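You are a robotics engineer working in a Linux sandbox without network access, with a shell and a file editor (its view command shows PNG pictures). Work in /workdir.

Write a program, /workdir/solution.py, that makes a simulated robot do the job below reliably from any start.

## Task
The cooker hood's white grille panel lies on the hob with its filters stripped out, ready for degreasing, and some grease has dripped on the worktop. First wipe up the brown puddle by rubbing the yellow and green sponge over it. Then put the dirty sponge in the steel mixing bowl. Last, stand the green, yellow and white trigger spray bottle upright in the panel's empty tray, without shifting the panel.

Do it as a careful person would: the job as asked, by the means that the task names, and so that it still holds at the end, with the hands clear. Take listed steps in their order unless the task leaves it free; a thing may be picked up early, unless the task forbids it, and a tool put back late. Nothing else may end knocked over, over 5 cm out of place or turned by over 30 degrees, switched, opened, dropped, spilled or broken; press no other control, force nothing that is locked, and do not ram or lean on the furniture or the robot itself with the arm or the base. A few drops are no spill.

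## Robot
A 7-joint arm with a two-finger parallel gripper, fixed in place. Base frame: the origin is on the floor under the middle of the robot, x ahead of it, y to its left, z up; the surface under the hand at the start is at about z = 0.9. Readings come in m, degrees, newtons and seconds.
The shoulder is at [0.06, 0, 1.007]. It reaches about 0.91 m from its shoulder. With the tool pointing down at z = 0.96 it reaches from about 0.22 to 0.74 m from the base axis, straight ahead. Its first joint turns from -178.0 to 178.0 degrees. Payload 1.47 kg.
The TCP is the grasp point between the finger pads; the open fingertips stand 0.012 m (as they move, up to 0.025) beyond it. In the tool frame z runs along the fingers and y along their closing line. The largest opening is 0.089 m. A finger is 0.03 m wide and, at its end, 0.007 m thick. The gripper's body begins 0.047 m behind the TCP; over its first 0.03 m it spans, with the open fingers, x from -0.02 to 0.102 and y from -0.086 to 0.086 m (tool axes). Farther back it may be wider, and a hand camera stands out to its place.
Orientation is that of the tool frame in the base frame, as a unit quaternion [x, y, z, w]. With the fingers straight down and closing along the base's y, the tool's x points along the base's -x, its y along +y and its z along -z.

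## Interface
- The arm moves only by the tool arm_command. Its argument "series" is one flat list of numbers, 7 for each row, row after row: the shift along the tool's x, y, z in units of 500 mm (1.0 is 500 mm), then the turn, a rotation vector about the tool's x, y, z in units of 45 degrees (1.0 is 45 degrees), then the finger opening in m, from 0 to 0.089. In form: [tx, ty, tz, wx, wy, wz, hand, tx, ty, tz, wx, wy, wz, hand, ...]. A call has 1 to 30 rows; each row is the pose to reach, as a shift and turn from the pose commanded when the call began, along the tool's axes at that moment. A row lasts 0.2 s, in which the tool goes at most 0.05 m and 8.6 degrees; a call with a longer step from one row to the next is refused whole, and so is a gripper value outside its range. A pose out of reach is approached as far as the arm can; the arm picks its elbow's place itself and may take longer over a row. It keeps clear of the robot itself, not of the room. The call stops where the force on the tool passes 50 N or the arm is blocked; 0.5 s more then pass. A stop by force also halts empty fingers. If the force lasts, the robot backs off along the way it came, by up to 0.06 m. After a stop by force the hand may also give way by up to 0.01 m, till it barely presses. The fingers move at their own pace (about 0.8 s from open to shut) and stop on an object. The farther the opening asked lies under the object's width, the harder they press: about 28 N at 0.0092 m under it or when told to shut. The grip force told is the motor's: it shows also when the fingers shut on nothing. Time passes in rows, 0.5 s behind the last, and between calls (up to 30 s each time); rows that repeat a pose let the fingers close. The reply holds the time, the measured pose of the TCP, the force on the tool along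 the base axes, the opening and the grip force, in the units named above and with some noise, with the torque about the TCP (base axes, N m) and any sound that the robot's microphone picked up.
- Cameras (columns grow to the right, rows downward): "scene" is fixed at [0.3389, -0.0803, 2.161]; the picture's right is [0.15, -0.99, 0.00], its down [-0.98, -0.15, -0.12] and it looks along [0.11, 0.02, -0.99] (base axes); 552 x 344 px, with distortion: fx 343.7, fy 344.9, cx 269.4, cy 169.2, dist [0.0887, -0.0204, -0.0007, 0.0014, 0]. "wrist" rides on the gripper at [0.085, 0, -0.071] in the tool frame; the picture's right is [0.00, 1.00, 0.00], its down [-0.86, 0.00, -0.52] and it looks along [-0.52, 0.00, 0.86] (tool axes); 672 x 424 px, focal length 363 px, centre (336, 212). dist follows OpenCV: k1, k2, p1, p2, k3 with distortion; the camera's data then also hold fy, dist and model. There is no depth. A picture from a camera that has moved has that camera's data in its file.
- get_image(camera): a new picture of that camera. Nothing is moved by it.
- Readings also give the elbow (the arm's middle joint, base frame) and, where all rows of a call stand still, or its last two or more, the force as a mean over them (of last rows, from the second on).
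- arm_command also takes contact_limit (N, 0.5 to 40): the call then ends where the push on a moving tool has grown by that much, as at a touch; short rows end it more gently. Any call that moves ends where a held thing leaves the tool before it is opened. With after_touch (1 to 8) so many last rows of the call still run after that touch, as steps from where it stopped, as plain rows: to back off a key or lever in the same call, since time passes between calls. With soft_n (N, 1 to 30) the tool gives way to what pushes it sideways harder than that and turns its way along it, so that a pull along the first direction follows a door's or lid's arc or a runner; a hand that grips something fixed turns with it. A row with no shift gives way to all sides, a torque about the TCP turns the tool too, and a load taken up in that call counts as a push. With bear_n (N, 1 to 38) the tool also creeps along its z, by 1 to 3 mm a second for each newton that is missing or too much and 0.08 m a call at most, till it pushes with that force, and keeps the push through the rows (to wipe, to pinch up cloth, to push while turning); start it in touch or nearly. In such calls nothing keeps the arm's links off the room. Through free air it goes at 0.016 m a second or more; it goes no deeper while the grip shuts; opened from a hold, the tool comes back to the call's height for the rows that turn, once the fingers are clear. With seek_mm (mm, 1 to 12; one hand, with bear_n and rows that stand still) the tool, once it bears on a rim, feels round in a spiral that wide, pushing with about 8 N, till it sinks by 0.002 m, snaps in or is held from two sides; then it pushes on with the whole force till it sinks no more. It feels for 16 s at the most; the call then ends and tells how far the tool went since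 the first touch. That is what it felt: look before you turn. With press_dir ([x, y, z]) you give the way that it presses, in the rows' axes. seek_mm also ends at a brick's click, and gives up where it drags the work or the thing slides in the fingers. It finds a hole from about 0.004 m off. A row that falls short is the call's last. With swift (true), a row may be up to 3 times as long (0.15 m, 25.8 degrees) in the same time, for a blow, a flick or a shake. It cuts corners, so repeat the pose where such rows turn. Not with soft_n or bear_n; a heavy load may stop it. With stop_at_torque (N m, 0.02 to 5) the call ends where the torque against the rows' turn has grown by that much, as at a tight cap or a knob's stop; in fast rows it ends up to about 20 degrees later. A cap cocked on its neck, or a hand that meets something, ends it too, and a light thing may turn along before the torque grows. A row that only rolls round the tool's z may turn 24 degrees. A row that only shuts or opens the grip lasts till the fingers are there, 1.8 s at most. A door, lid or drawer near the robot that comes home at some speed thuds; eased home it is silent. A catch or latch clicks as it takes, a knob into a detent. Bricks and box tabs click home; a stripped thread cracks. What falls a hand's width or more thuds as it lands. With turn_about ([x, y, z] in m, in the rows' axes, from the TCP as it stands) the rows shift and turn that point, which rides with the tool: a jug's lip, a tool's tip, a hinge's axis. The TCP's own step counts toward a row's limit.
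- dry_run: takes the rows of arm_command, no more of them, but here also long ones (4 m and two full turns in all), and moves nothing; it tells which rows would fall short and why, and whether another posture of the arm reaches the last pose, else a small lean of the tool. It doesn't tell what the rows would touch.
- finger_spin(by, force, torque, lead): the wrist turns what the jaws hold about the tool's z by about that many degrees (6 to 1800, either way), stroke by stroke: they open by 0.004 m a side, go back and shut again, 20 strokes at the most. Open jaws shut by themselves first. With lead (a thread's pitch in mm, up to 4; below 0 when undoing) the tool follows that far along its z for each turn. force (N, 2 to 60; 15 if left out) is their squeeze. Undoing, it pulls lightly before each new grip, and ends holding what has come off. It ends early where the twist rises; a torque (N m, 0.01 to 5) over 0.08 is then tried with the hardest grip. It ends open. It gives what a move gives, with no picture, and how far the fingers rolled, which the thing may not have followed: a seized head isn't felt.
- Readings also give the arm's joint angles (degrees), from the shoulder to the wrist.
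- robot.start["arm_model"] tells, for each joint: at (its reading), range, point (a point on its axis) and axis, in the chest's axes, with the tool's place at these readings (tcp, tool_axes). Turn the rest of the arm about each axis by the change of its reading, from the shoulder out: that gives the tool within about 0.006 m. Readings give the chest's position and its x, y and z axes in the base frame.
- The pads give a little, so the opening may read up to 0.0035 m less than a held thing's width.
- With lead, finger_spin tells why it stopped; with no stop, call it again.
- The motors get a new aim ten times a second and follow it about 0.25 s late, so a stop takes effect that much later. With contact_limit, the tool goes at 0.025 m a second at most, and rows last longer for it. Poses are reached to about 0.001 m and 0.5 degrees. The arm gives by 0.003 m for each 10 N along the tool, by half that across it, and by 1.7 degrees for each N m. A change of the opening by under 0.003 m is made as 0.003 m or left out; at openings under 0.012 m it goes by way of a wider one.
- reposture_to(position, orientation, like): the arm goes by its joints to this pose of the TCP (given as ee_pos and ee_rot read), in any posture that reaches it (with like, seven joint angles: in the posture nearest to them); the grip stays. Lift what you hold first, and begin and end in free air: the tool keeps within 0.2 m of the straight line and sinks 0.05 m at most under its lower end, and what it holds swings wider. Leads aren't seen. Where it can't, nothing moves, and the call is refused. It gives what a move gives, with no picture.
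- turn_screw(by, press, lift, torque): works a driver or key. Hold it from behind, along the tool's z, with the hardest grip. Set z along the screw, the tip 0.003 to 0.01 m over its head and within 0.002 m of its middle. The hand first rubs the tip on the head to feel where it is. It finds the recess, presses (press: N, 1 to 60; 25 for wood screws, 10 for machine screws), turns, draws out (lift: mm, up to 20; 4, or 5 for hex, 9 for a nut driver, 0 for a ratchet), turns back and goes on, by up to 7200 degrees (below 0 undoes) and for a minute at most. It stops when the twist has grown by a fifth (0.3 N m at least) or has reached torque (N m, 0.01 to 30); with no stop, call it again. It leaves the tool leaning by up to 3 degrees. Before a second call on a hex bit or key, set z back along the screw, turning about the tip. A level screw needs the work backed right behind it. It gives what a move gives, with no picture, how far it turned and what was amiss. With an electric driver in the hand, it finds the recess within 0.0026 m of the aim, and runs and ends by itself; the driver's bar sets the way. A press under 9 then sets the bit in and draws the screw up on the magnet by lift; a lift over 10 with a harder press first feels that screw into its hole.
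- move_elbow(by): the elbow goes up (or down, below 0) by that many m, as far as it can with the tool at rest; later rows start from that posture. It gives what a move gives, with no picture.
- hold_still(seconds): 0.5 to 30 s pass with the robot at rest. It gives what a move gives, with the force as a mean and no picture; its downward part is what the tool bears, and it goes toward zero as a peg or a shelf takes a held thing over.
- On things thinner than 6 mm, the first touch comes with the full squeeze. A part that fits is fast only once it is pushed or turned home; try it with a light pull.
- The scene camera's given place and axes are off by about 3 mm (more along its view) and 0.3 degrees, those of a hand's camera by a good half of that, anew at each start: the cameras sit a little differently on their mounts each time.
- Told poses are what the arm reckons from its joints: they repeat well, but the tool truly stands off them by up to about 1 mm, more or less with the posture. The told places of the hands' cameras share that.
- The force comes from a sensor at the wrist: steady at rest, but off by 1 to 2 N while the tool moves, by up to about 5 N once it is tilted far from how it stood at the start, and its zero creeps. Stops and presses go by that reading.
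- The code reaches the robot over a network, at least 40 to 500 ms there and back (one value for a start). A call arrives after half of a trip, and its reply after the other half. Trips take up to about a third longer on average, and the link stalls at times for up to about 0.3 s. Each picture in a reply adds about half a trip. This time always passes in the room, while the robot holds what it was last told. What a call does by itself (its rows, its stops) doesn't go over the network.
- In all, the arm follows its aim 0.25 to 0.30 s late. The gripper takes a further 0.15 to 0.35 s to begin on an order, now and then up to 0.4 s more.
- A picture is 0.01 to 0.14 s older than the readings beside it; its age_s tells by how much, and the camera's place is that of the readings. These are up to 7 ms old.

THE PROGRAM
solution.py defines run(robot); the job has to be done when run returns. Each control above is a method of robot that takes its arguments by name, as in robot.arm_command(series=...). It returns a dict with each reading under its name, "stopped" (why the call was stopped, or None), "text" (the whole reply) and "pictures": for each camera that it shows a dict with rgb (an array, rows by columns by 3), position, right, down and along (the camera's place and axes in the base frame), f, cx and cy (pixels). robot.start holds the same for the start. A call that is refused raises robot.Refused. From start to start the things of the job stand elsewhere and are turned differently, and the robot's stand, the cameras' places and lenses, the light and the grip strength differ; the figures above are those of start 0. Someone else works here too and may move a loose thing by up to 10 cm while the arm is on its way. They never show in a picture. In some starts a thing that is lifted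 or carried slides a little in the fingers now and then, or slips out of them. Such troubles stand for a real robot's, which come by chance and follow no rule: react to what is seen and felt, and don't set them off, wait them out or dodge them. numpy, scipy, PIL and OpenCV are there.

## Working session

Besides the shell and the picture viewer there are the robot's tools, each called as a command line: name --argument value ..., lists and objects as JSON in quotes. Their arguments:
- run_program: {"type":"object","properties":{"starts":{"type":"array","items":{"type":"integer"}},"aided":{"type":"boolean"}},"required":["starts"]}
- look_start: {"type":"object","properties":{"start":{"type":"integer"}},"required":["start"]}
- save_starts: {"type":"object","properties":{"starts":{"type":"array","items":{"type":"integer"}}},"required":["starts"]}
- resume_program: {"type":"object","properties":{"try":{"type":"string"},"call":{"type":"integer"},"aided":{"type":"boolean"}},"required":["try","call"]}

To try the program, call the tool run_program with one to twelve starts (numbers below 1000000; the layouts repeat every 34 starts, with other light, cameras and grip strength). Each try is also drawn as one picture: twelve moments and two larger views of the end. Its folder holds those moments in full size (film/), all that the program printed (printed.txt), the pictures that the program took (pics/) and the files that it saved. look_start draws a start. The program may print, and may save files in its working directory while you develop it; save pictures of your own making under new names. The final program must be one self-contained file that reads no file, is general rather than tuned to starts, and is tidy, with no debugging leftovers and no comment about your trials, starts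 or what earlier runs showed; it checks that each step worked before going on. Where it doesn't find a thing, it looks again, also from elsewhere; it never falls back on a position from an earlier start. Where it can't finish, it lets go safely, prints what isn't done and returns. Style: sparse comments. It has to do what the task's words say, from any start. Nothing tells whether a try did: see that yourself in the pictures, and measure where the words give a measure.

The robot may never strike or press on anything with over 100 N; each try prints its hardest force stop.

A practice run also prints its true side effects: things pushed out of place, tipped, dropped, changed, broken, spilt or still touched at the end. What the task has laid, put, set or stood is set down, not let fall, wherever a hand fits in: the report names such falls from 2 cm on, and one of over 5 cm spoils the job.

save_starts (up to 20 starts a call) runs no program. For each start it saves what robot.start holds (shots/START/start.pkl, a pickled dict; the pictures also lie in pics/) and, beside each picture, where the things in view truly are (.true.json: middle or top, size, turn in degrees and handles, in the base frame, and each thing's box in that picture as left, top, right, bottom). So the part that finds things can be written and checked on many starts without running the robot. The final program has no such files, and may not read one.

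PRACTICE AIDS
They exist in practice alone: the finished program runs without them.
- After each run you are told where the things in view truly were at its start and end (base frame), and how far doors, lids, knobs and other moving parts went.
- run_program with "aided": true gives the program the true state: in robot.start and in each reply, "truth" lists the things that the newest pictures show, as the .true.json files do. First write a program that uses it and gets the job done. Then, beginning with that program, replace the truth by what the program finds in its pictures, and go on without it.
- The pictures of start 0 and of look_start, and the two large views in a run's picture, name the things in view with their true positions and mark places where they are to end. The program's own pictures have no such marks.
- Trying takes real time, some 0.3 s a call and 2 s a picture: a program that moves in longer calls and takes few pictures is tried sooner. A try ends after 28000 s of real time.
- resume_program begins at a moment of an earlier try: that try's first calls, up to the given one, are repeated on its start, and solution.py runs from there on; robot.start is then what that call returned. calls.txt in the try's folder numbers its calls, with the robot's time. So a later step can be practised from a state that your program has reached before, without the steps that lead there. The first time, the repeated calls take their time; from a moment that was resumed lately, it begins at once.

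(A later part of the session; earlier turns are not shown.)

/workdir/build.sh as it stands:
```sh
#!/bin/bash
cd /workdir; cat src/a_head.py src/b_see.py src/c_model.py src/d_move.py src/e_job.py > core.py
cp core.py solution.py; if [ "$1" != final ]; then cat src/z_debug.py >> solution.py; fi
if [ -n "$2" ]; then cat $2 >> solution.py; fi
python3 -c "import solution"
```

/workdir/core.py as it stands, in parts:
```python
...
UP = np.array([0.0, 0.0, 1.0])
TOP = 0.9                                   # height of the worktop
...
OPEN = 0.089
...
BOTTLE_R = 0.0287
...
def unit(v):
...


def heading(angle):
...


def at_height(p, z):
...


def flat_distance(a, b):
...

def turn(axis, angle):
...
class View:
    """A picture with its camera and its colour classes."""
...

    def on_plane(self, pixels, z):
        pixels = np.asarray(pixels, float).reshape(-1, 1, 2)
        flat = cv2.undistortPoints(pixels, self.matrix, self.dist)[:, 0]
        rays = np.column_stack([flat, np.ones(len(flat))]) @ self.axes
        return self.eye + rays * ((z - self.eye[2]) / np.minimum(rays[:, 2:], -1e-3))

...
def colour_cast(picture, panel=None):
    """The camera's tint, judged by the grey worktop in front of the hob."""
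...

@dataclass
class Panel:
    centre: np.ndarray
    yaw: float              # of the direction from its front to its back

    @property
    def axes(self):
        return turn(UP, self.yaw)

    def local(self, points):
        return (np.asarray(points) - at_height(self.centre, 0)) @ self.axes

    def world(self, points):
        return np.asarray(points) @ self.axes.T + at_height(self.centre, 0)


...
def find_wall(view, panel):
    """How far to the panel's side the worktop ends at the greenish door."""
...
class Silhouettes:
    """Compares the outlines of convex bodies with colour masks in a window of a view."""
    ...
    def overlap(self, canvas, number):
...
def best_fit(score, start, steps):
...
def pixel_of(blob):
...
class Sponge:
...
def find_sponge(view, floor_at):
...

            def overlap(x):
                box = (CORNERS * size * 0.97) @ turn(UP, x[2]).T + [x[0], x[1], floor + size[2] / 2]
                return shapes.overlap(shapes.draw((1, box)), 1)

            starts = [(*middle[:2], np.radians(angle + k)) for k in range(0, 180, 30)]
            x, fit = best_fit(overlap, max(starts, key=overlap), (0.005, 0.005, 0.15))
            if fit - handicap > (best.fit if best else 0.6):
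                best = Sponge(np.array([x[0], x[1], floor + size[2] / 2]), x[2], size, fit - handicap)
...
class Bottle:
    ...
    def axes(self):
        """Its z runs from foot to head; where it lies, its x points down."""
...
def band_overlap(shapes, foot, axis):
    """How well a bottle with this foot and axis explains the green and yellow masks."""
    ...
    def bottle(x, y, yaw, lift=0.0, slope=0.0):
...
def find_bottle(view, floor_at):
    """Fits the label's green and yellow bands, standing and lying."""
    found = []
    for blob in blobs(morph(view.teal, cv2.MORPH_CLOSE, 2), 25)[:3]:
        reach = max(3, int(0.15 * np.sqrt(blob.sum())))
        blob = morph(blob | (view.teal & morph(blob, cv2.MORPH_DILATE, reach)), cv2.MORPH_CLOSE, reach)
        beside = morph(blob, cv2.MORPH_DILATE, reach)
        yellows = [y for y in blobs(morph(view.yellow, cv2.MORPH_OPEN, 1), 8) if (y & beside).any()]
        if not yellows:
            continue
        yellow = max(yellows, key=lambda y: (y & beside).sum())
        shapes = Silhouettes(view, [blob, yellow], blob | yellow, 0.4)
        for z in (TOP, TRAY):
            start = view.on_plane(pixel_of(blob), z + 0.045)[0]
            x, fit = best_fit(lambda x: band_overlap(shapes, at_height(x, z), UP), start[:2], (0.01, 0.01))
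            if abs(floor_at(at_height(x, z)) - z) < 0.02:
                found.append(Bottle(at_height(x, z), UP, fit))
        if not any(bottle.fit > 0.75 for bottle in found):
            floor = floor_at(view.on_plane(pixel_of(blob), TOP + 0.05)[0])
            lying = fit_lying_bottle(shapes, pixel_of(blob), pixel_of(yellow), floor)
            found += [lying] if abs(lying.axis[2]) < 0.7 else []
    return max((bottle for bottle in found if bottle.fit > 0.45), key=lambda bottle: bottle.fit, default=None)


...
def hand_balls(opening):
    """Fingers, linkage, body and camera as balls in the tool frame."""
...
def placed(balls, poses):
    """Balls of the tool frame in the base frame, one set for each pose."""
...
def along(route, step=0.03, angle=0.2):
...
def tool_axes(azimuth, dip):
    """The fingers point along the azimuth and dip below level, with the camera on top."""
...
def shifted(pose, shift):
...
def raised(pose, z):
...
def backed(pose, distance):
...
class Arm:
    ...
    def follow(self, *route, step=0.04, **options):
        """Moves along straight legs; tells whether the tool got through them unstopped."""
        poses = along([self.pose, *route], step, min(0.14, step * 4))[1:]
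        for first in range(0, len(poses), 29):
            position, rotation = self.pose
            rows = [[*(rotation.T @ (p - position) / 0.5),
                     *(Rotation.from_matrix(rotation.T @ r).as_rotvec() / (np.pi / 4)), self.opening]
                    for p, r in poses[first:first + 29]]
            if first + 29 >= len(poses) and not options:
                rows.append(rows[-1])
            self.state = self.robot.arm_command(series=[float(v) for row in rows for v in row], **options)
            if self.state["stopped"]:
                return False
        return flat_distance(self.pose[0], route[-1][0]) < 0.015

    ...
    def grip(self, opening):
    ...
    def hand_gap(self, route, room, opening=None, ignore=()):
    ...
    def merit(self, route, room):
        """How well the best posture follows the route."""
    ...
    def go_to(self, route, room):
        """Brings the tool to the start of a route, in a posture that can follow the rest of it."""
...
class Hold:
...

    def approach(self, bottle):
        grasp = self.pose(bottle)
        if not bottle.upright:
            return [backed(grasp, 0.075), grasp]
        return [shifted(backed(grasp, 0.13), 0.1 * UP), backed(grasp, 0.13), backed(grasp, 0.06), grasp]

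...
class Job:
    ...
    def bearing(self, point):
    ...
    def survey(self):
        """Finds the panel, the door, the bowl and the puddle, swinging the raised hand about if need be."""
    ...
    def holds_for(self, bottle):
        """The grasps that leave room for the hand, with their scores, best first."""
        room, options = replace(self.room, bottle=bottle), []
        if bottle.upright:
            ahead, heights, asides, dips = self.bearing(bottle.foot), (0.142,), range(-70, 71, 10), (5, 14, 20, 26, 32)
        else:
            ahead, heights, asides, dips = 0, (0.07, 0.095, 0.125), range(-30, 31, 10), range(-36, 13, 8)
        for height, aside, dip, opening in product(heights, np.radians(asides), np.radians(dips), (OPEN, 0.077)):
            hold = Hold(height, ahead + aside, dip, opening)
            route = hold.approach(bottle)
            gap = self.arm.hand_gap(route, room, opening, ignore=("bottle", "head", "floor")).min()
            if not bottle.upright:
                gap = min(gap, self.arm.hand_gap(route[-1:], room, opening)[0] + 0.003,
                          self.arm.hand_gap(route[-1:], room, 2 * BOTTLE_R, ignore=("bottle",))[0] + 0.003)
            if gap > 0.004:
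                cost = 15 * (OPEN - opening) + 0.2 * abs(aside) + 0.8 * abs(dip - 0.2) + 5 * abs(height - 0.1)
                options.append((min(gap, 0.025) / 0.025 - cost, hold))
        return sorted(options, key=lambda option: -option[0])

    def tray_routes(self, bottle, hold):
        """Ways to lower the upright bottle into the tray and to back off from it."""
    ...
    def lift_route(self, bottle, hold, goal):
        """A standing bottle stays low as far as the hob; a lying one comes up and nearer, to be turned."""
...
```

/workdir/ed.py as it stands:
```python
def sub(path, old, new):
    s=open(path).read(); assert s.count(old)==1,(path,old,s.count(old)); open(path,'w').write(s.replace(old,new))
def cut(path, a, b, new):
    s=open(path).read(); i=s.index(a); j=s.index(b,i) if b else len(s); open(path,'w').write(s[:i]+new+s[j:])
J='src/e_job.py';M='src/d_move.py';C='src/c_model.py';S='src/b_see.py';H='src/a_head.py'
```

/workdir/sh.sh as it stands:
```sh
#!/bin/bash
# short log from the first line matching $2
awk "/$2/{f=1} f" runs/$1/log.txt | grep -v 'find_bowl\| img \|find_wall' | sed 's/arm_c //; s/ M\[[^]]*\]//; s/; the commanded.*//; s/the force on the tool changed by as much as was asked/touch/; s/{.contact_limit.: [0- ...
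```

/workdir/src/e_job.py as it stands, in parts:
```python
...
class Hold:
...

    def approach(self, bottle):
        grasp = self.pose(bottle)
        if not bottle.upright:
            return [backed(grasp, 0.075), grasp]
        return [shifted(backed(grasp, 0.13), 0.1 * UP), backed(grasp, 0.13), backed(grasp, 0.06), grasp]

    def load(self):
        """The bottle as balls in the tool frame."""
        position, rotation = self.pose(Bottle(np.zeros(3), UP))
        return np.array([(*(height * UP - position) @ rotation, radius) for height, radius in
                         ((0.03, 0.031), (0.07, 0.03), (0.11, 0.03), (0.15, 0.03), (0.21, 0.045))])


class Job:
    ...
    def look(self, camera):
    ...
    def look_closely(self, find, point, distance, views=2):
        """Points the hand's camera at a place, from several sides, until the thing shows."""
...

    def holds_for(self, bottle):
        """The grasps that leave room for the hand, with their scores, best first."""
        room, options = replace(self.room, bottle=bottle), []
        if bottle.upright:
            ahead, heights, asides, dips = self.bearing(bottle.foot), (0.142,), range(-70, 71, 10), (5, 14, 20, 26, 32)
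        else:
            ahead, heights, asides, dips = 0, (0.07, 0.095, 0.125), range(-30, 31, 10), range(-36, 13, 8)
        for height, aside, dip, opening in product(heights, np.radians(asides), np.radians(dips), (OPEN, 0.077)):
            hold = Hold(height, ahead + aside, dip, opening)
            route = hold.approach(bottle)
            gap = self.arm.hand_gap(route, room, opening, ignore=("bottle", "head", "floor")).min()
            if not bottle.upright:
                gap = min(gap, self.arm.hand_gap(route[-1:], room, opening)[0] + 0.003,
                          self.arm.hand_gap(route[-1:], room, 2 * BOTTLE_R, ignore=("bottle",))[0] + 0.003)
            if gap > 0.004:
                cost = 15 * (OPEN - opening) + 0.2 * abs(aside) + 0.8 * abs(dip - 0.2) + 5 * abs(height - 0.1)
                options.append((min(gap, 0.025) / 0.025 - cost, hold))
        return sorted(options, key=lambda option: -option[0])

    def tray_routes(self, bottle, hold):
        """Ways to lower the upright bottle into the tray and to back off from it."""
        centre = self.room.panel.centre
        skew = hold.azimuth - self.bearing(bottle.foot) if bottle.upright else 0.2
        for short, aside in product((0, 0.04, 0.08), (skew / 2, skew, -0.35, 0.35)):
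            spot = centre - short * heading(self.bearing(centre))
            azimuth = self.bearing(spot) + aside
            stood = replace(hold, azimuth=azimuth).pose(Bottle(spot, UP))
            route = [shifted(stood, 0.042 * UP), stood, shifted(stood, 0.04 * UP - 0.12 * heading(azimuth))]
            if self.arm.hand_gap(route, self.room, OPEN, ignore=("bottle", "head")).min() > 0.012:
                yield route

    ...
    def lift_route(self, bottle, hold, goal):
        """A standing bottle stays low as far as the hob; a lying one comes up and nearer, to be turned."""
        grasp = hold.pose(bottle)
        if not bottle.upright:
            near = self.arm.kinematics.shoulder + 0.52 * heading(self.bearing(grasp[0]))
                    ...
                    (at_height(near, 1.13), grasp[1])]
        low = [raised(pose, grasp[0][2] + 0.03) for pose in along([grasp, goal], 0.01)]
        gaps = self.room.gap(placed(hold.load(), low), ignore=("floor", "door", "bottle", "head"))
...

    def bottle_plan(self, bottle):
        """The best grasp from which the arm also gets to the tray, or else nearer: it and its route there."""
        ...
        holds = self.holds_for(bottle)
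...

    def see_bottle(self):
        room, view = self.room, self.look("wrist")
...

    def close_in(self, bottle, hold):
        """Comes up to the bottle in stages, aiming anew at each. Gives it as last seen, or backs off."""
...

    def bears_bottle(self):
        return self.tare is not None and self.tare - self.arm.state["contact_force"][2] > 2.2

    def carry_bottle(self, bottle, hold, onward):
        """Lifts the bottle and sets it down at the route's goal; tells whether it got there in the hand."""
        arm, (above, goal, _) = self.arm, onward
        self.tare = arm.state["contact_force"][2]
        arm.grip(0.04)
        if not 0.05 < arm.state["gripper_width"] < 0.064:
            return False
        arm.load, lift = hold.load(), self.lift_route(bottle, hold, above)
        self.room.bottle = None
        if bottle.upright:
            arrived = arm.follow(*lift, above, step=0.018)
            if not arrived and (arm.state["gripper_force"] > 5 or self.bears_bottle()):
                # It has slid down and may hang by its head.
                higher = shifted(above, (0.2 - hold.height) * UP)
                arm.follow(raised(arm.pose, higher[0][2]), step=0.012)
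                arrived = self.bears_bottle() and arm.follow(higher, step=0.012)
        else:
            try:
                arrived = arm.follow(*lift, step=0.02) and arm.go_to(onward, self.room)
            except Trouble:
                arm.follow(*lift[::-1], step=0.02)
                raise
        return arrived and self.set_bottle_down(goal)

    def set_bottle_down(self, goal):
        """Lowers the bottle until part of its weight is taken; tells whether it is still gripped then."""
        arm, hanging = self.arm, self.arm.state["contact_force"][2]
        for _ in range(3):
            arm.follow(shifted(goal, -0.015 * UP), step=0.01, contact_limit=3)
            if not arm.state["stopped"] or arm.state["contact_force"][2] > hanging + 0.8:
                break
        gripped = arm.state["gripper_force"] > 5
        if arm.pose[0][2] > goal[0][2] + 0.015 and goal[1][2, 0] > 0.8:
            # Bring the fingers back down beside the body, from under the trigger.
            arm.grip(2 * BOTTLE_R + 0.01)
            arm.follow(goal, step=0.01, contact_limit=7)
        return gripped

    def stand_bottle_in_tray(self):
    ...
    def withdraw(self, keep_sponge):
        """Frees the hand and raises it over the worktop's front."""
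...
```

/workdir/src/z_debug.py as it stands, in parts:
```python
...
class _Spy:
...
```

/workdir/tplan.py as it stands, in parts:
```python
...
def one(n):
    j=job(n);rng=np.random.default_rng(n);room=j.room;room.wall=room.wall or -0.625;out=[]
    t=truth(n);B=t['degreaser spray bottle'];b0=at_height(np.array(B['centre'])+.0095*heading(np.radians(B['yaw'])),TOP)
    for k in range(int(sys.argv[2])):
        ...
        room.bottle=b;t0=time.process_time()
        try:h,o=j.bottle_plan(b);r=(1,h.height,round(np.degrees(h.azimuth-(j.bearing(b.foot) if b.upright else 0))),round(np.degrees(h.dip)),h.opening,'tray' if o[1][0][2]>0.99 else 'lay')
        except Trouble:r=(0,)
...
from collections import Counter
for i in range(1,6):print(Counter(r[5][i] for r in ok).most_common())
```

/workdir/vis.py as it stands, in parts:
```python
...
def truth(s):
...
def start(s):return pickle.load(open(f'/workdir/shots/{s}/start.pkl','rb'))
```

```bash
cd /workdir && python3 - <<'E'
from ed import *
cut(J,'@dataclass\nclass Hold','    def approach','''@dataclass
class Hold:
    """A grasp of the bottle's body, in the bottle's axes. Unrolled, the camera is toward the head."""
    height: float
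    azimuth: float
    dip: float
    roll: float
    opening: float

    def pose(self, bottle):
        place = self.height * UP - 0.008 * heading(self.azimuth)
        rotation = tool_axes(self.azimuth, self.dip) @ turn(UP, self.roll)
        return bottle.foot + bottle.axes @ place, bottle.axes @ rotation

''')
sub(J,'hold = Hold(height, ahead + aside, dip, opening)','hold = Hold(height, ahead + aside, dip, 0, opening)')
E
./build.sh; cat > tlow.py <<'E'
import sys,time,numpy as np
from multiprocessing import Pool
from core import *
from vis import start,truth
class Stub:
    Refused=type('Refused',(Exception,),{})
    def __init__(s,n): s.start=start(n)
def one(n):
    j=Job(Stub(n));j.survey();room=j.room;room.wall=room.wall or -0.625;arm=j.arm
    t=truth(n);B=t['degreaser spray bottle'];b=Bottle(at_height(np.array(B['centre'])+.0095*heading(np.radians(B['yaw'])),TOP),UP)
    room.bottle=b;r0=replace(room,bottle=None);out=[]
    for roll,height in((np.pi,.07),(np.pi,.085),(np.pi,.1),(np.pi,.12),(0,.08),(0,.1),(0,.12)):
        best=(0,)
        for dip,aside in product((8,14,20,26,32,40),range(-50,51,10)):
            h=Hold(height,j.bearing(b.foot)+np.radians(aside),np.radians(dip),roll,OPEN)
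            route=h.approach(b)
            gap=arm.hand_gap(route,room,OPEN,ignore=('bottle','head')).min()
            own=arm.hand_gap(route,room,OPEN).min()
            if gap<.008 or own<0.002:continue
            for onward in j.tray_routes(b,h):
                m=arm.merit(route+j.lift_route(b,h,onward[0])+onward,r0);break
            else: m=0
            s=min(m,gap/.02)
            if s>best[0]:best=(round(float(s),2),dip,aside,round(float(gap)*1000))
        out.append(best)
    return n,round(flat_distance(b.foot,arm.kinematics.shoulder),2),out
with Pool(2) as p:
    for n,d,o in p.imap(one,range(34)):print(n,d,*[','.join(map(str,x)).ljust(15) for x in o])
E
time python3 - < tlow.py
```

```text
0 0.85 0.69,40,-20,36  0.72,40,-20,47  0.79,32,-20,40  0.83,32,-20,56  0.53,20,-40,41  0.57,14,-40,44  0.61,14,-40,63 
1 0.82 0.7,32,40,22    0.92,40,20,53   0.92,40,20,68   0.99,20,-10,32  0.73,20,10,35   0.39,14,10,23   0.57,14,40,16  
2 0.76 1.0,40,-50,38   1.0,32,-50,37   1.0,20,-30,28   1.0,20,-30,29   0.58,20,-10,18  0.49,14,-10,19  0.79,14,-20,24 
3 0.77 1.0,40,-40,38   1.0,40,-40,53   1.0,20,-10,28   1.0,20,-20,48   0.83,20,10,40   0.62,14,10,38   0.83,14,10,38  
4 0.81 0.26,40,-40,38  0.63,40,-40,44  0.82,40,-40,44  1.0,40,-30,36   0.24,20,10,13   0               0.19,14,0,13   
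5 0.72 0               0               0.69,40,30,14   0.88,40,30,18   0               0               0              
6 0.85 0.63,40,-10,20  0.63,40,-10,27  0.65,32,-20,13  0.8,32,-20,28   0.11,20,-30,30  0.25,14,-40,36  0.61,14,-10,34 
7 0.82 0.78,40,-30,38  0.92,40,-20,31  0.98,20,-10,26  1.0,20,-20,33   0.64,20,10,15   0.39,14,10,13   0.68,14,-10,27 
8 0.68 0               0               0               0.75,40,-50,15  0               0               0              
9 0.84 0.07,40,-10,13  0.48,40,-20,10  0.73,40,-20,19  0.8,32,-20,23   0.53,20,-40,26  0.59,14,-40,35  0.67,14,-40,55 
10 0.82 0.81,40,30,26   0.88,40,30,26   0.96,40,20,48   1.0,20,-10,37   0.58,20,10,35   0.37,14,10,22   0.56,14,20,49  
11 0.79 0.52,40,40,38   0.86,40,40,53   0.98,40,40,68   1.0,40,-30,31   0.8,20,-50,25   0.81,14,-50,34  0.85,14,-50,54 
12 0.82 0.8,40,-30,21   0.82,40,-30,21  0.9,32,-30,22   0.95,20,-30,23  0.85,20,-20,17  0.68,14,-30,24  0.96,14,-30,24 
13 0.84 0.62,40,30,33   0.79,40,20,46   0.84,20,-10,28  0.9,32,20,47    0.4,20,-10,23   0.42,14,10,31   0.69,14,-20,33 
14 0.82 0.57,40,-40,38  0.73,40,-40,53  0.8,40,-30,68   1.0,40,20,21    0.04,20,10,11   0.07,14,20,23   0.31,14,10,20  
15 0.74 0.82,32,0,17    1.0,40,-50,37   1.0,40,-50,37   1.0,32,-50,25   0.35,20,10,12   0.32,14,10,13   0.12,14,-10,10 
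16 0.68 1.0,32,50,22    1.0,26,10,25    1.0,26,30,40    1.0,14,30,37    0.95,20,40,60   0.81,14,40,59   1.0,14,30,82   
17 0.82 0.41,40,20,8    0.63,40,10,17   0.82,20,10,24   0.99,40,-20,51  0.43,20,10,40   0.25,14,20,18   0.43,14,0,24   
18 0.79 0.92,40,-30,38  1.0,26,-10,25   1.0,20,-20,28   1.0,20,-20,48   0.73,20,20,22   0.67,14,20,19   0.64,14,-20,32 
19 0.81 0.32,40,40,38   0.59,40,40,48   0.74,40,30,56   1.0,40,-20,31   0.85,20,-40,23  0.88,14,-40,33  0.92,14,-40,53 
20 0.83 0.83,40,-20,38  0.86,40,-20,53  0.88,40,20,68   0.96,32,-20,71  0.6,20,-10,30   0.69,14,-40,48  0.77,14,-40,68 
21 0.74 0.77,40,40,35   1.0,40,40,36    1.0,40,-50,30   1.0,32,-50,32   0               0               0.38,14,20,22  
22 0.64 0               0               0               0.94,40,-50,19  0               0               0              
23 0.75 0.98,40,-50,26  1.0,40,-50,26   1.0,40,-50,26   1.0,32,-50,26   0               0               0.32,14,-30,20 
24 0.7 0.67,40,-50,21  1.0,40,-50,28   1.0,40,-50,37   1.0,32,-50,41   0               0               0.08,14,-40,11 
25 0.76 1.0,40,-50,35   1.0,32,-50,36   1.0,26,-50,36   1.0,20,-50,37   0.49,20,-20,19  0.37,14,-50,38  0.76,14,-50,38 
26 0.71 0               0               0               0.99,40,-50,20  0               0               0              
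27 0.82 0.79,40,-20,16  0.94,40,-20,25  0.97,32,-20,22  1.0,32,-20,38   0.8,20,-30,35   0.81,14,-40,38  0.98,14,-30,59 
28 0.74 1.0,40,50,38    1.0,40,50,53    1.0,32,50,52    1.0,26,50,60    0.09,20,50,47   0               0.39,14,-30,27 
29 0.86 0.26,40,0,38    0.53,40,0,41    0.55,40,-10,46  0.68,32,20,17   0.27,20,0,21    0.26,14,10,22   0.45,14,-10,25 
30 0.79 1.0,40,30,38    1.0,32,40,37    1.0,32,40,52    1.0,26,40,60    0.84,20,-50,23  0.86,14,-50,33  0.89,14,-50,53 
31 0.86 0.65,40,-10,38  0.66,32,0,37    0.73,14,20,17   0.79,32,-10,72  0.68,20,20,58   0.73,14,20,55   0.76,14,20,55  
32 0.64 1.0,40,50,34    1.0,32,50,33    1.0,32,50,38    1.0,20,50,37    0.39,20,50,29   0.48,14,50,29   0.76,14,50,33  
33 0.82 0.08,40,10,10   0.3,40,10,19    0.91,40,-30,19  1.0,40,-20,31   0.94,20,-30,21  0.98,14,-30,33  1.0,8,-30,43   
real	3m0.712s
user	5m51.069s
sys	0m0.779s
```

```bash
cd /workdir && cp -r src src_v2 && python3 - <<'E'
from ed import *
cut(J,'    def approach(self, bottle):','    def load(self)','''    def approach(self, bottle):
        distances = (0.2, 0.07, 0) if bottle.upright else (0.075, 0)
        return [backed(self.pose(bottle), distance) for distance in distances]

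''')
cut(J,'    def holds_for(','    def tray_routes','''    def holds_for(self, bottle):
        """The grasps that leave room for the hand, with their scores, best first.
        A standing bottle is taken low down with the camera underneath, away from the trigger."""
        room, options = replace(self.room, bottle=bottle), []
        if bottle.upright:
            ahead, best_height, best_dip = self.bearing(bottle.foot), 0.06, 0.5
            kinds = product((0.07, 0.085, 0.1, 0.12, 0.14), range(-60, 61, 10), (14, 23, 32, 40), (180,))
        else:
            ahead, best_height, best_dip = 0, 0.09, 0.2
            kinds = [(height, aside, dip, roll) for height in (0.07, 0.095, 0.125) for aside in range(-30, 31, 10)
                     for roll, dips in ((0, range(-36, 13, 8)), (180, range(8, 41, 8))) for dip in dips]
        for (height, *angles), opening in product(kinds, (OPEN, 0.077)):
            aside, dip, roll = np.radians(angles)
            hold = Hold(height, ahead + aside, dip, roll, opening)
            route = hold.approach(bottle)
            gap = self.arm.hand_gap(route, room, opening, ignore=("bottle", "head", "floor")).min()
            if gap > 0.004:
                found = room.distances(placed(hand_balls(opening), route[-1:])[0, :, :3])
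                own = min((found[name] - hand_balls(opening)[:, 3]).min() for name in ("bottle", "head", "floor"))
                if not bottle.upright:
                    own = min(own, self.arm.hand_gap(route[-1:], room, 2 * BOTTLE_R, ignore=("bottle",))[0])
                gap = min(gap, 3 * own + 0.002)
            if gap > 0.004:
                cost = (15 * (OPEN - opening) + 0.2 * abs(aside) + 0.6 * abs(dip - best_dip)
                        + (14 if bottle.upright else 5) * abs(height - best_height))
                options.append((min(gap, 0.02) / 0.02 - cost, hold))
        return sorted(options, key=lambda option: -option[0])

''')
sub(J,"route = [shifted(stood, 0.042 * UP), stood, shifted(stood, 0.04 * UP - 0.12 * heading(azimuth))]",
      "route = [shifted(stood, 0.035 * UP), stood, shifted(stood, 0.06 * UP - 0.12 * heading(azimuth))]")
cut(J,'        low = [raised(pose, grasp[0][2] + 0.03)','    def bottle_plan','''        way = along([raised(grasp, grasp[0][2] + 0.025), raised(goal, grasp[0][2] + 0.025)], 0.01)
        gaps = self.room.gap(placed(hold.load(), way), ignore=("floor", "door", "bottle", "head"))
        near = np.flatnonzero(gaps < 0.035)
        edge = way[max(near[0] - 1, 0) if len(near) else 0]
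        return [way[0], edge, raised(edge, goal[0][2])]

''')
cut(J,'    def see_bottle(','    def close_in','''    def note_bottle(self, view, floor_at):
        room, bottle = self.room, find_bottle(view, floor_at)
        wall = find_wall(view, room.panel) if view.axes[2, 2] < -0.6 else None
        if wall and abs(wall - (room.wall or wall)) < 0.025:
            room.wall = wall
        room.bottle = bottle or room.bottle
        return bottle

    def see_bottle(self):
        return self.note_bottle(self.look("wrist"), self.room.floor_at)

''')
cut(J,'    def bears_bottle(','    def set_bottle_down','''    def bears_bottle(self):
        return self.tare is not None and self.tare - self.arm.state["contact_force"][2] > 2.2

    def slide(self, hold):
        """How far the upright bottle has slid down in the fingers."""
        view, (position, rotation) = self.look("wrist"), self.arm.pose
        foot = position + 0.008 * unit(at_height(rotation[:, 2], 0)) - hold.height * UP
        shapes = Silhouettes(view, [view.teal, view.yellow], np.ones_like(view.teal), 0)
        return max(np.arange(0, 0.1, 0.003), key=lambda slide: band_overlap(shapes, foot - slide * UP, UP))

    def move_upright(self, hold, goal, **options):
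        """Carries the bottle level at the goal's height, making up for its sliding in the fingers."""
        arm = self.arm
        for _ in range(3):
            z = goal[0][2] + self.slide(hold)
            if arm.follow(raised(arm.pose, z), step=0.018) and arm.follow(raised(goal, z), step=0.018, **options):
                return True
            if arm.state["gripper_force"] < 5 and not self.bears_bottle():
                break
        return False

    def carry_bottle(self, bottle, hold, onward):
        """Lifts the bottle and sets it down at the route's goal; tells whether it got there in the hand."""
        arm, (above, goal, _) = self.arm, onward
        self.tare = arm.state["contact_force"][2]
        arm.grip(0.053 if bottle.upright else 0.048)
        if arm.state["gripper_force"] < 5 or arm.state["gripper_width"] > 0.064:
            return False
        arm.load, lift = hold.load(), self.lift_route(bottle, hold, above)
        self.room.bottle = None
        if bottle.upright:
            way = along([lift[-1], above], 0.01)
            gaps = self.room.gap(placed(arm.load, way), ignore=("floor", "fittings"))
            inside = way[min(np.argmin(gaps) + 4, len(way) - 1)]
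            arrived = (self.move_upright(hold, lift[1]) and self.move_upright(hold, inside, contact_limit=3)
                       and self.move_upright(hold, above))
        else:
            try:
                arrived = arm.follow(*lift, step=0.02) and arm.go_to(onward, self.room)
            except Trouble:
                arm.follow(*lift[::-1], step=0.02)
                raise
        return arrived and self.set_bottle_down(goal)

''')
sub(J,"goal[1][2, 0] > 0.8","abs(goal[1][2, 2]) < 0.7")
sub(J,"arm.grip(2 * BOTTLE_R + 0.01)","arm.grip(2 * BOTTLE_R + 0.005)")
sub(J,'''            if not bottle.upright:
                bottle = room.bottle = self.look_closely(find_bottle, bottle.middle, 0.28) or bottle
''','''            if not bottle.upright or room.wall is None:
                bottle = self.look_closely(self.note_bottle, bottle.middle, 0.3) or bottle
''')
sub(S,'''            start = view.on_plane(pixel_of(blob), z + 0.045)[0]
            x, fit = best_fit(lambda x: band_overlap(shapes, at_height(x, z), UP), start[:2], (0.01, 0.01))
''','''            def overlap(x):
                return band_overlap(shapes, at_height(x, z), UP)

            starts = [view.on_plane(pixel_of(blob), z + 0.045)[0]]
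            starts += [view.eye + distance * view.rays(pixel_of(blob))[0] for distance in np.geomspace(0.1, 0.5, 12)]
            x, fit = best_fit(overlap, max(starts, key=overlap)[:2], (0.01, 0.01))
''')
sub(S,'''    def on_plane(self, pixels, z):
        pixels = np.asarray(pixels, float).reshape(-1, 1, 2)
        flat = cv2.undistortPoints(pixels, self.matrix, self.dist)[:, 0]
        rays = np.column_stack([flat, np.ones(len(flat))]) @ self.axes
''','''    def rays(self, pixels):
        flat = cv2.undistortPoints(np.asarray(pixels, float).reshape(-1, 1, 2), self.matrix, self.dist)[:, 0]
        return np.column_stack([flat, np.ones(len(flat))]) @ self.axes

    def on_plane(self, pixels, z):
        rays = self.rays(pixels)
''')
sub(M,'''        poses = along([self.pose, *route], step, min(0.14, step * 4))[1:]
''','''        poses = along([self.pose, *route], step, min(0.14, step * 4))[1:]
''')
E
cat > t_bottle.py <<'E'


_sl = Job.slide
def _slide(self, hold):
    s = _sl(self, hold); _Spy.log.append(f'      slide {s:.3f} {hold.height} {np.degrees(hold.dip):.0f}'); return s
Job.slide = _slide
def _bottle_only(robot):
    job = Job(robot); job.survey()
    for last in (False, True):
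        try:
            job.stand_bottle_in_tray(); break
        except (Trouble, robot.Refused) as t:
            print('trouble', t); job.withdraw(False)
_run = _bottle_only
E
./build.sh dbg t_bottle.py; sed -i 's/,h.opening,/,round(np.degrees(h.roll)),h.opening,/; s/range(1,6)/range(1,7)/; s/o\[1\]\[0\]\[2\]>0.99/abs(o[1][1][2,2])<0.7/' tplan.py; time python3 - up 1 < tplan.py
```

```text
34 of 34 time max 24.1 mean 5.26470588235294
[(0.07, 21), (0.085, 8), (0.1, 2), (0.12, 2), (0.14, 1)]
[(0, 6), (-40, 5), (-50, 4), (-20, 3), (30, 3), (50, 3), (40, 3), (-10, 2), (10, 2), (-30, 2), (-60, 1)]
[(40, 17), (32, 13), (23, 4)]
[(180, 34)]
[(0.089, 34)]
[('tray', 34)]
real	1m46.734s
user	3m11.613s
sys	0m1.019s
```

run_program --starts '[10,30,8]'

```text
start 10: the program ran to its end; ended at 370 s after 138 calls; force stops 0; side effects: sponge was laid on the spill, not wiped over it; picture: runs/017_start10/film.png
truly, at the start (base frame, m): sponge middle [0.499, 0.362, 0.916]; steel mixing bowl middle [0.419, -0.202, 0.962], turned 92.0 degrees; degreaser spray bottle middle [0.673, -0.545, 1.019], turned 61.0 degrees; grille panel tray top [0.81, -0.05, 0.947], turned -90.0 degrees; oven temperature dial middle [0.297, -0.248, 0.806], turned to 0.0 degrees (shut 0.0, open 260.0)
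truly, at the end (base frame, m): sponge middle [0.499, 0.362, 0.916]; steel mixing bowl middle [0.419, -0.202, 0.962], turned 92.0 degrees; degreaser spray bottle middle [0.673, -0.545, 1.019], turned 61.0 degrees; grille panel tray top [0.81, -0.05, 0.947], turned -90.0 degrees; large burner cap middle [0.735, 0.085, 0.924], turned -90.0 degrees; small burner cap middle [0.735, -0.128, 0.924], turned -90.0 degrees; left pan support middle [0.85, 0.084, 0.925], turned -90.0 degrees
truly, parts that move: oven temperature dial turns from 0 (shut) to 260 (open) degrees: 0 at the start, 0 to 0 on the way, 0 at the end; front left knob turns from 0 (shut) to 170 (open) degrees: 0 at the start, 0 to 0 on the way, 0 at the end; kitchen door turns from 0 (shut) to 90 (open) degrees: 90 at the start, 90 to 90 on the way, 90 at the end; front right knob turns from 0 (shut) to 170 (open) degrees: 0 at the start, 0 to 0 on the way, 0 at the end; back left knob turns from 0 (shut) to 170 (open) degrees: 0 at the start, 0 to 0 on the way, 0 at the end; spray trigger turns from 0 (shut) to 20 (open) degrees: -0 at the start, -0 to -0 on the way, -0 at the end; back right knob turns from 0 (shut) to 170 (open) degrees: 0 at the start, 0 to 0 on the way, 0 at the end; oven mode dial turns from 0 (shut) to 270 (open) degrees: 0 at the start, 0 to 0 on the way, 0 at the end
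trouble the bottle does not stand in the tray
trouble the bottle does not stand in the tray

start 30: the program ran to its end; ended at 67 s after 47 calls; force stops 0; side effects: sponge was laid on the spill, not wiped over it; picture: runs/017_start30/film.png
truly, at the start (base frame, m): sponge middle [0.405, 0.415, 0.916]; steel mixing bowl middle [0.385, -0.143, 0.962], turned -10.0 degrees; degreaser spray bottle middle [0.755, -0.385, 1.019], turned 170.0 degrees; grille panel tray top [0.76, 0.0, 0.947], turned -90.0 degrees
truly, at the end (base frame, m): sponge middle [0.405, 0.415, 0.916]; steel mixing bowl middle [0.385, -0.143, 0.962], turned -10.0 degrees; degreaser spray bottle middle [0.755, -0.011, 1.067], turned -178.0 degrees; grille panel tray top [0.76, 0.0, 0.947], turned -90.0 degrees; small burner cap middle [0.685, -0.078, 0.924], turned -90.0 degrees; hood grille panel middle [0.782, 0.0, 0.998], turned -90.0 degrees; right pan support middle [0.798, -0.083, 0.925], turned -90.0 degrees; large burner cap middle [0.685, 0.135, 0.924], turned -90.0 degrees; left pan support middle [0.8, 0.134, 0.925], turned -90.0 degrees; medium burner cap middle [0.91, -0.078, 0.924], turned -90.0 degrees; medium burner cap middle [0.91, 0.135, 0.924], turned -90.0 degrees; left slide bolt middle [0.989, -0.244, 1.038], slid to 0.0 (shut 0.0, open 0.012)
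truly, parts that move: front right knob turns from 0 (shut) to 170 (open) degrees: 0 at the start, 0 to 0 on the way, 0 at the end; kitchen door turns from 0 (shut) to 90 (open) degrees: 90 at the start, 90 to 90 on the way, 90 at the end; front left knob turns from 0 (shut) to 170 (open) degrees: 0 at the start, 0 to 0 on the way, 0 at the end; back left knob turns from 0 (shut) to 170 (open) degrees: 0 at the start, 0 to 0 on the way, 0 at the end; back right knob turns from 0 (shut) to 170 (open) degrees: 0 at the start, 0 to 0 on the way, 0 at the end; left slide bolt slides from 0 (shut) to 12 (open) mm: 0 at the start, 0 to 0 on the way, 0 at the end; right slide bolt slides from 0 (shut) to 12 (open) mm: -0 at the start, -0 to -0 on the way, 0 at the end

start 8: the program ran to its end; ended at 133 s after 137 calls; force stops 0; side effects: sponge was laid on the spill, not wiped over it; picture: runs/017_start8/film.png
truly, at the start (base frame, m): sponge middle [0.332, 0.402, 0.916]; steel mixing bowl middle [0.389, -0.321, 0.962], turned 0.0 degrees; degreaser spray bottle middle [0.602, -0.423, 1.019], turned 139.0 degrees; grille panel tray top [0.76, 0.0, 0.947], turned -90.0 degrees
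truly, at the end (base frame, m): sponge middle [0.332, 0.402, 0.916]; steel mixing bowl middle [0.389, -0.321, 0.962], turned 0.0 degrees; degreaser spray bottle middle [0.602, -0.423, 1.019], turned 139.0 degrees; grille panel tray top [0.76, 0.0, 0.947], turned -90.0 degrees; large burner cap middle [0.685, 0.135, 0.924], turned -90.0 degrees; oven mode dial middle [0.247, 0.142, 0.806], turned to 0.0 degrees (shut 0.0, open 270.0); small burner cap middle [0.685, -0.078, 0.924], turned -90.0 degrees
truly, parts that move: front right knob turns from 0 (shut) to 170 (open) degrees: 0 at the start, 0 to 0 on the way, 0 at the end; back left knob turns from 0 (shut) to 170 (open) degrees: 0 at the start, 0 to 0 on the way, 0 at the end; kitchen door turns from 0 (shut) to 90 (open) degrees: 90 at the start, 90 to 90 on the way, 90 at the end; spray trigger turns from 0 (shut) to 20 (open) degrees: -0 at the start, -0 to -0 on the way, -0 at the end; oven mode dial turns from 0 (shut) to 270 (open) degrees: 0 at the start, 0 to 0 on the way, 0 at the end
trouble the bottle does not stand in the tray
trouble the bottle does not stand in the tray
```

```bash
cd /workdir && ./sh.sh 017_start10 'find_bottle' 170 | head -12; echo; ./sh.sh 017_start8 'find_bottle' 170 | head -12; echo;  ./sh.sh 017_start30 'find_bottle' 170; for s in 10 8 30; do ls runs/017_start$s/pics | grep wrist.png | head -14 | tr '\n' ' '; echo; done
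```

```text
 find_bottle -> Bottle(foot=[ 0.68 , -0.539, 0.9 ], axis=[0., 0., 1.], fit=(0.6720407069991903))
 find_puddle -> 572 pts
 find_puddle -> 658 pts
 find_bottle -> Bottle(foot=[ 0.681, -0.54 , 0.9 ], axis=[0., 0., 1.], fit=(0.6864065358784922))
3 t20.7 c16.7 repos reposture n0 p[0.523,-0.509,1.099] F[0.1,-0.1,0.6] w0.089 g0.1 q[-20,23,-46,89,68,55,101] 
 find_bottle -> Bottle(foot=[ 0.712, -0.539, 0.9 ], axis=[0., 0., 1.], fit=(0.7573820172106868))
 find_bottle -> Bottle(foot=[ 0.712, -0.539, 0.9 ], axis=[0., 0., 1.], fit=(0.7592507978479313))
7 t32.6 c9.1 repos reposture n0 p[0.56,-0.485,1.098] F[-0.1,-0.3,0.5] w0.089 g0.0 q[-19,18,-34,94,58,37,114] 
 find_bottle -> Bottle(foot=[ 0.706, -0.544, 0.9 ], axis=[0., 0., 1.], fit=(0.8099977285240174))
9 t35.2 c0.1 close_in n6 p[0.648,-0.523,1.014] F[-0.4,0.1,0.3] w0.089 g0.0 q[-26,41,-28,74,68,36,113] 
 find_bottle -> Bottle(foot=[ 0.681, -0.537, 0.9 ], axis=[0., 0., 1.], fit=(0.5369578063427939))
11 t37.6 c0.2 close_in n5 p[0.559,-0.484,1.099] F[0.1,0.2,0.1] w0.089 g0.0 q[-19,18,-34,94,58,37,114] 

 find_bottle -> Bottle(foot=[ 0.588, -0.412, 0.9 ], axis=[0., 0., 1.], fit=(0.6987077620643614))
 find_puddle -> 571 pts
 find_puddle -> 624 pts
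 find_bottle -> Bottle(foot=[ 0.588, -0.412, 0.9 ], axis=[0., 0., 1.], fit=(0.690874426721084))
3 t8.1 c0.9 go_to n29 p[0.562,-0.254,1.164] F[-0.4,0.4,-0.2] w0.0889 g0.0 q[-17,16,9,74,-43,94,-52] 
4 t9.9 c0.0 go_to n6 p[0.61,-0.252,1.149] F[-0.3,0.3,0.2] w0.0889 g0.1 q[-15,22,11,73,-54,90,-84] 
 find_bottle -> Bottle(foot=[ 0.593, -0.439, 0.9 ], axis=[0., 0., 1.], fit=(0.9102454080675237))
 find_bottle -> Bottle(foot=[ 0.593, -0.439, 0.9 ], axis=[0., 0., 1.], fit=(0.9088984003745925))
8 t12.3 c0.9 go_to n3 p[0.619,-0.28,1.098] F[-0.6,0.5,0.8] w0.0889 g0.1 q[-16,26,10,75,-54,86,-80] 
 find_bottle -> Bottle(foot=[ 0.589, -0.448, 0.9 ], axis=[0., 0., 1.], fit=(0.7786272343166909))
10 t14.5 c0.1 close_in n6 p[0.599,-0.386,1.015] F[-0.3,0.8,0.0] w0.0889 g0.1 q[-28,29,8,83,-58,69,-79] 
 find_bottle -> Bottle(foot=[ 0.597, -0.42 , 0.9 ], axis=[0., 0., 1.], fit=(0.6184408439545541))

 find_bottle -> Bottle(foot=[ 0.749, -0.388, 0.9 ], axis=[0., 0., 1.], fit=(0.6729635116804689))
 find_puddle -> 498 pts
 find_puddle -> 651 pts
 find_bottle -> Bottle(foot=[ 0.749, -0.387, 0.9 ], axis=[0., 0., 1.], fit=(0.6633176350440886))
3 t8.1 c2.2 repos reposture n0 p[0.574,-0.42,1.076] F[-0.4,0.3,-0.4] w0.0889 g0.0 q[-67,18,18,94,60,52,86] 
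 find_bottle -> Bottle(foot=[ 0.769, -0.378, 0.9 ], axis=[0., 0., 1.], fit=(0.7660414730073011))
 find_bottle -> Bottle(foot=[ 0.775, -0.377, 0.9 ], axis=[0., 0., 1.], fit=(0.7133504566704771))
7 t11.3 c1.6 go_to n2 p[0.601,-0.414,1.076] F[-0.3,0.1,-0.5] w0.0889 g0.1 q[-64,22,18,90,58,51,88] 
 find_bottle -> Bottle(foot=[ 0.778, -0.375, 0.9 ], axis=[0., 0., 1.], fit=(0.7092663734597837))
9 t13.6 c0.2 close_in n6 p[0.712,-0.39,1.007] F[-0.4,-0.1,-0.7] w0.0889 g0.0 q[-54,38,22,78,54,39,91] 
 find_bottle -> Bottle(foot=[ 0.758, -0.378, 0.9 ], axis=[0., 0., 1.], fit=(0.5408023503681927))
11 t15.7 c0.2 close_in n5 p[0.601,-0.413,1.077] F[-0.1,0.3,-0.7] w0.0889 g0.0 q[-65,22,20,90,57,51,88] 
 find_bottle -> Bottle(foot=[ 0.781, -0.374, 0.9 ], axis=[0., 0., 1.], fit=(0.7192661551230191))
14 t19.1 c2.0 go_to n2 p[0.608,-0.413,1.076] F[-0.6,0.5,-0.6] w0.0889 g0.1 q[-65,23,20,89,57,50,88] 
 find_bottle -> Bottle(foot=[ 0.785, -0.373, 0.9 ], axis=[0., 0., 1.], fit=(0.7075813643632328))
16 t21.5 c0.3 close_in n6 p[0.719,-0.388,1.007] F[-0.1,0.0,-0.8] w0.0889 g0.0 q[-52,39,20,76,54,39,92] 
 find_bottle -> None
18 t24.4 c0.0 close_in n3 CL p[0.749,-0.381,0.987] F[-0.9,-0.1,-1.1] w0.0889 g0.0 q[-48,45,19,70,52,38,94] stopped in row 3: touch
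19 t26.3 c0.0 close_in n6 p[0.607,-0.412,1.076] F[0.3,-0.4,-0.4] w0.0889 g0.0 q[-63,22,18,90,59,51,87] 
 find_bottle -> Bottle(foot=[ 0.78 , -0.374, 0.9 ], axis=[0., 0., 1.], fit=(0.6940383905095882))
22 t29.4 c1.7 go_to n2 p[0.607,-0.413,1.076] F[-0.2,0.2,-0.7] w0.0889 g0.0 q[-63,23,18,89,58,52,88] 
 find_bottle -> Bottle(foot=[ 0.755, -0.382, 0.9 ], axis=[0., 0., 1.], fit=(0.7540907508981691))
 find_bottle -> Bottle(foot=[ 0.783, -0.373, 0.9 ], axis=[0., 0., 1.], fit=(0.6983394078241669))
26 t33.0 c1.9 go_to n2 p[0.609,-0.412,1.076] F[-0.5,-0.1,-0.5] w0.0889 g0.0 q[-63,23,18,89,58,51,88] 
 find_bottle -> Bottle(foot=[ 0.771, -0.377, 0.9 ], axis=[0., 0., 1.], fit=(0.7245895096993686))
28 t35.4 c0.2 close_in n6 p[0.705,-0.392,1.006] F[-0.5,0.0,-0.6] w0.0889 g0.1 q[-53,37,18,79,56,40,89] 
 find_bottle -> Bottle(foot=[ 0.758, -0.378, 0.9 ], axis=[0., 0., 1.], fit=(0.5451214035579632))
30 t40.0 c0.3 close_in n3 CL p[0.749,-0.38,0.971] F[-1.2,-0.6,0.2] w0.0889 g0.1 q[-47,46,18,71,55,37,90] 
31 t42.4 c0.0 grip n1 p[0.75,-0.38,0.972] F[-1.2,-1.6,2.4] w0.0567 g16.0 q[-48,46,18,71,55,37,90] 
 slide 0.003 0.07 32
33 t44.5 c0.0 move_upright n3 p[0.75,-0.38,0.999] F[-1.2,0.5,2.3] w0.0567 g15.6 q[-47,44,17,69,54,40,94] 
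34 t45.6 c0.0 move_upright n2 p[0.75,-0.38,1.0] F[-0.5,0.4,3.3] w0.0567 g15.7 q[-47,44,16,69,53,39,94] 
 slide 0.027 0.07 32
36 t47.6 c0.0 move_upright n6 p[0.75,-0.38,1.074] F[-0.1,0.3,-5.1] w0.0567 g16.0 q[-45,41,13,62,48,46,104] 
37 t53.7 c0.0 move_upright n8 CL p[0.75,-0.243,1.08] F[-0.6,0.0,-5.5] w0.0567 g15.6 q[-42,26,21,87,54,33,100] 
 slide 0.027 0.07 32
39 t55.0 c0.0 move_upright n2 p[0.751,-0.244,1.079] F[-0.6,0.0,-4.8] w0.0567 g15.7 q[-42,26,21,87,54,33,100] 
40 t58.7 c0.0 move_upright n15 p[0.752,-0.008,1.079] F[0.3,-0.3,-5.0] w0.0567 g16.1 q[-25,15,27,104,58,14,107] 
41 t61.1 c0.0 set_bottle_down n8 CL p[0.752,-0.009,1.047] F[-0.2,-0.1,-3.1] w0.0567 g15.4 q[-29,18,32,105,64,10,99] stopped in row 5: touch
42 t62.1 c0.0 grip n1 p[0.751,-0.01,1.048] F[-1.8,-0.2,1.1] w0.0623 g0.2 q[-29,18,32,105,64,10,98] 
43 t63.2 c0.0 set_bottle_down n4 CL p[0.752,-0.01,1.045] F[-0.6,0.0,-0.9] w0.0623 g0.0 q[-29,18,33,105,65,10,98] stopped in row 2: touch
44 t64.4 c0.0 grip n1 p[0.752,-0.009,1.047] F[-1.3,0.0,1.2] w0.0886 g0.0 q[-29,18,32,105,65,10,98] 
45 t66.7 c0.0 release n8 p[0.639,-0.049,1.077] F[-0.5,0.0,-0.5] w0.0886 g0.1 q[-39,-7,30,124,79,27,90] 
 find_bottle -> Bottle(foot=[ 0.755, -0.007, 0.947], axis=[0., 0., 1.], fit=(0.5778750146114322))
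000_wrist.png 005_wrist.png 007_wrist.png 010_wrist.png 012_wrist.png 015_wrist.png 018_wrist.png 020_wrist.png 024_wrist.png 027_wrist.png 029_wrist.png 033_wrist.png 036_wrist.png 038_wrist.png 
000_wrist.png 006_wrist.png 008_wrist.png 010_wrist.png 012_wrist.png 016_wrist.png 018_wrist.png 020_wrist.png 024_wrist.png 026_wrist.png 028_wrist.png 032_wrist.png 034_wrist.png 036_wrist.png 
000_wrist.png 005_wrist.png 007_wrist.png 009_wrist.png 012_wrist.png 015_wrist.png 017_wrist.png 020_wrist.png 024_wrist.png 026_wrist.png 028_wrist.png 030_wrist.png 033_wrist.png 037_wrist.png 
```

```bash
cd /workdir && cat > tmask.py <<'E'
import sys,json,cv2,numpy as np
from PIL import Image
from core import *
def pic(f):
    j=json.load(open(f[:-4]+'.json'));j['rgb']=np.array(Image.open(f).convert('RGB'));return j
def show(files,cast=None):
    rows=[]
    for f in files:
        p=pic(f);v=View(p,colour_cast(pic(f.rsplit('/',1)[0]+'/000_wrist.png')))
        a=p['rgb'].copy();b=(a*0.4).astype(np.uint8);b[v.teal]=(0,255,255);b[v.yellow]=(255,255,0)
        rows.append(np.vstack([a,b]))
    Image.fromarray(np.hstack(rows)).save('/tmp/m.png')
if __name__=='__main__':show(sys.argv[1:])
E
python3 - runs/017_start30/pics/{006,012,034}_wrist.png < tmask.py
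```

```text
Traceback (most recent call last):
  File "<stdin>", line 13, in <module>
  File "<stdin>", line 9, in show
  File "<stdin>", line 5, in pic
FileNotFoundError: [Errno 2] No such file or directory: 'runs/017_start30/pics/006_wrist.json'
```

View /tmp/m.png

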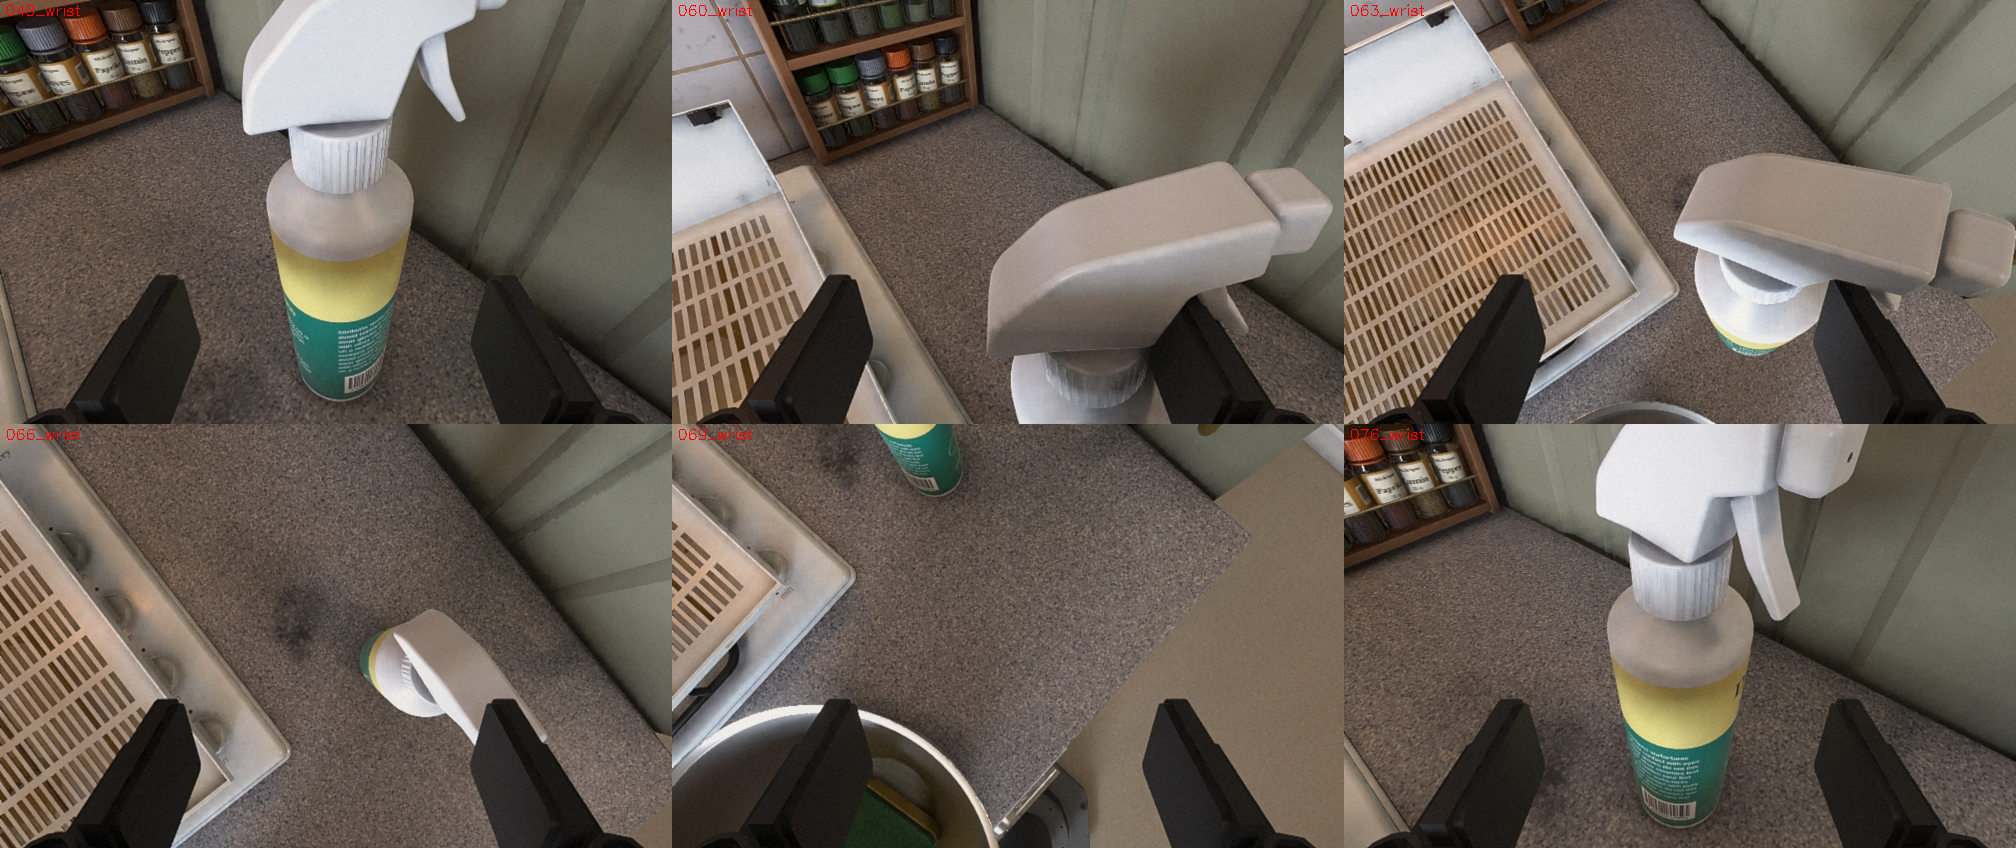

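```bash
cd /workdir && python3 - runs/017_start30/pics/{005,012,037}_wrist.png < tmask.py
```

```text
(no output)
```

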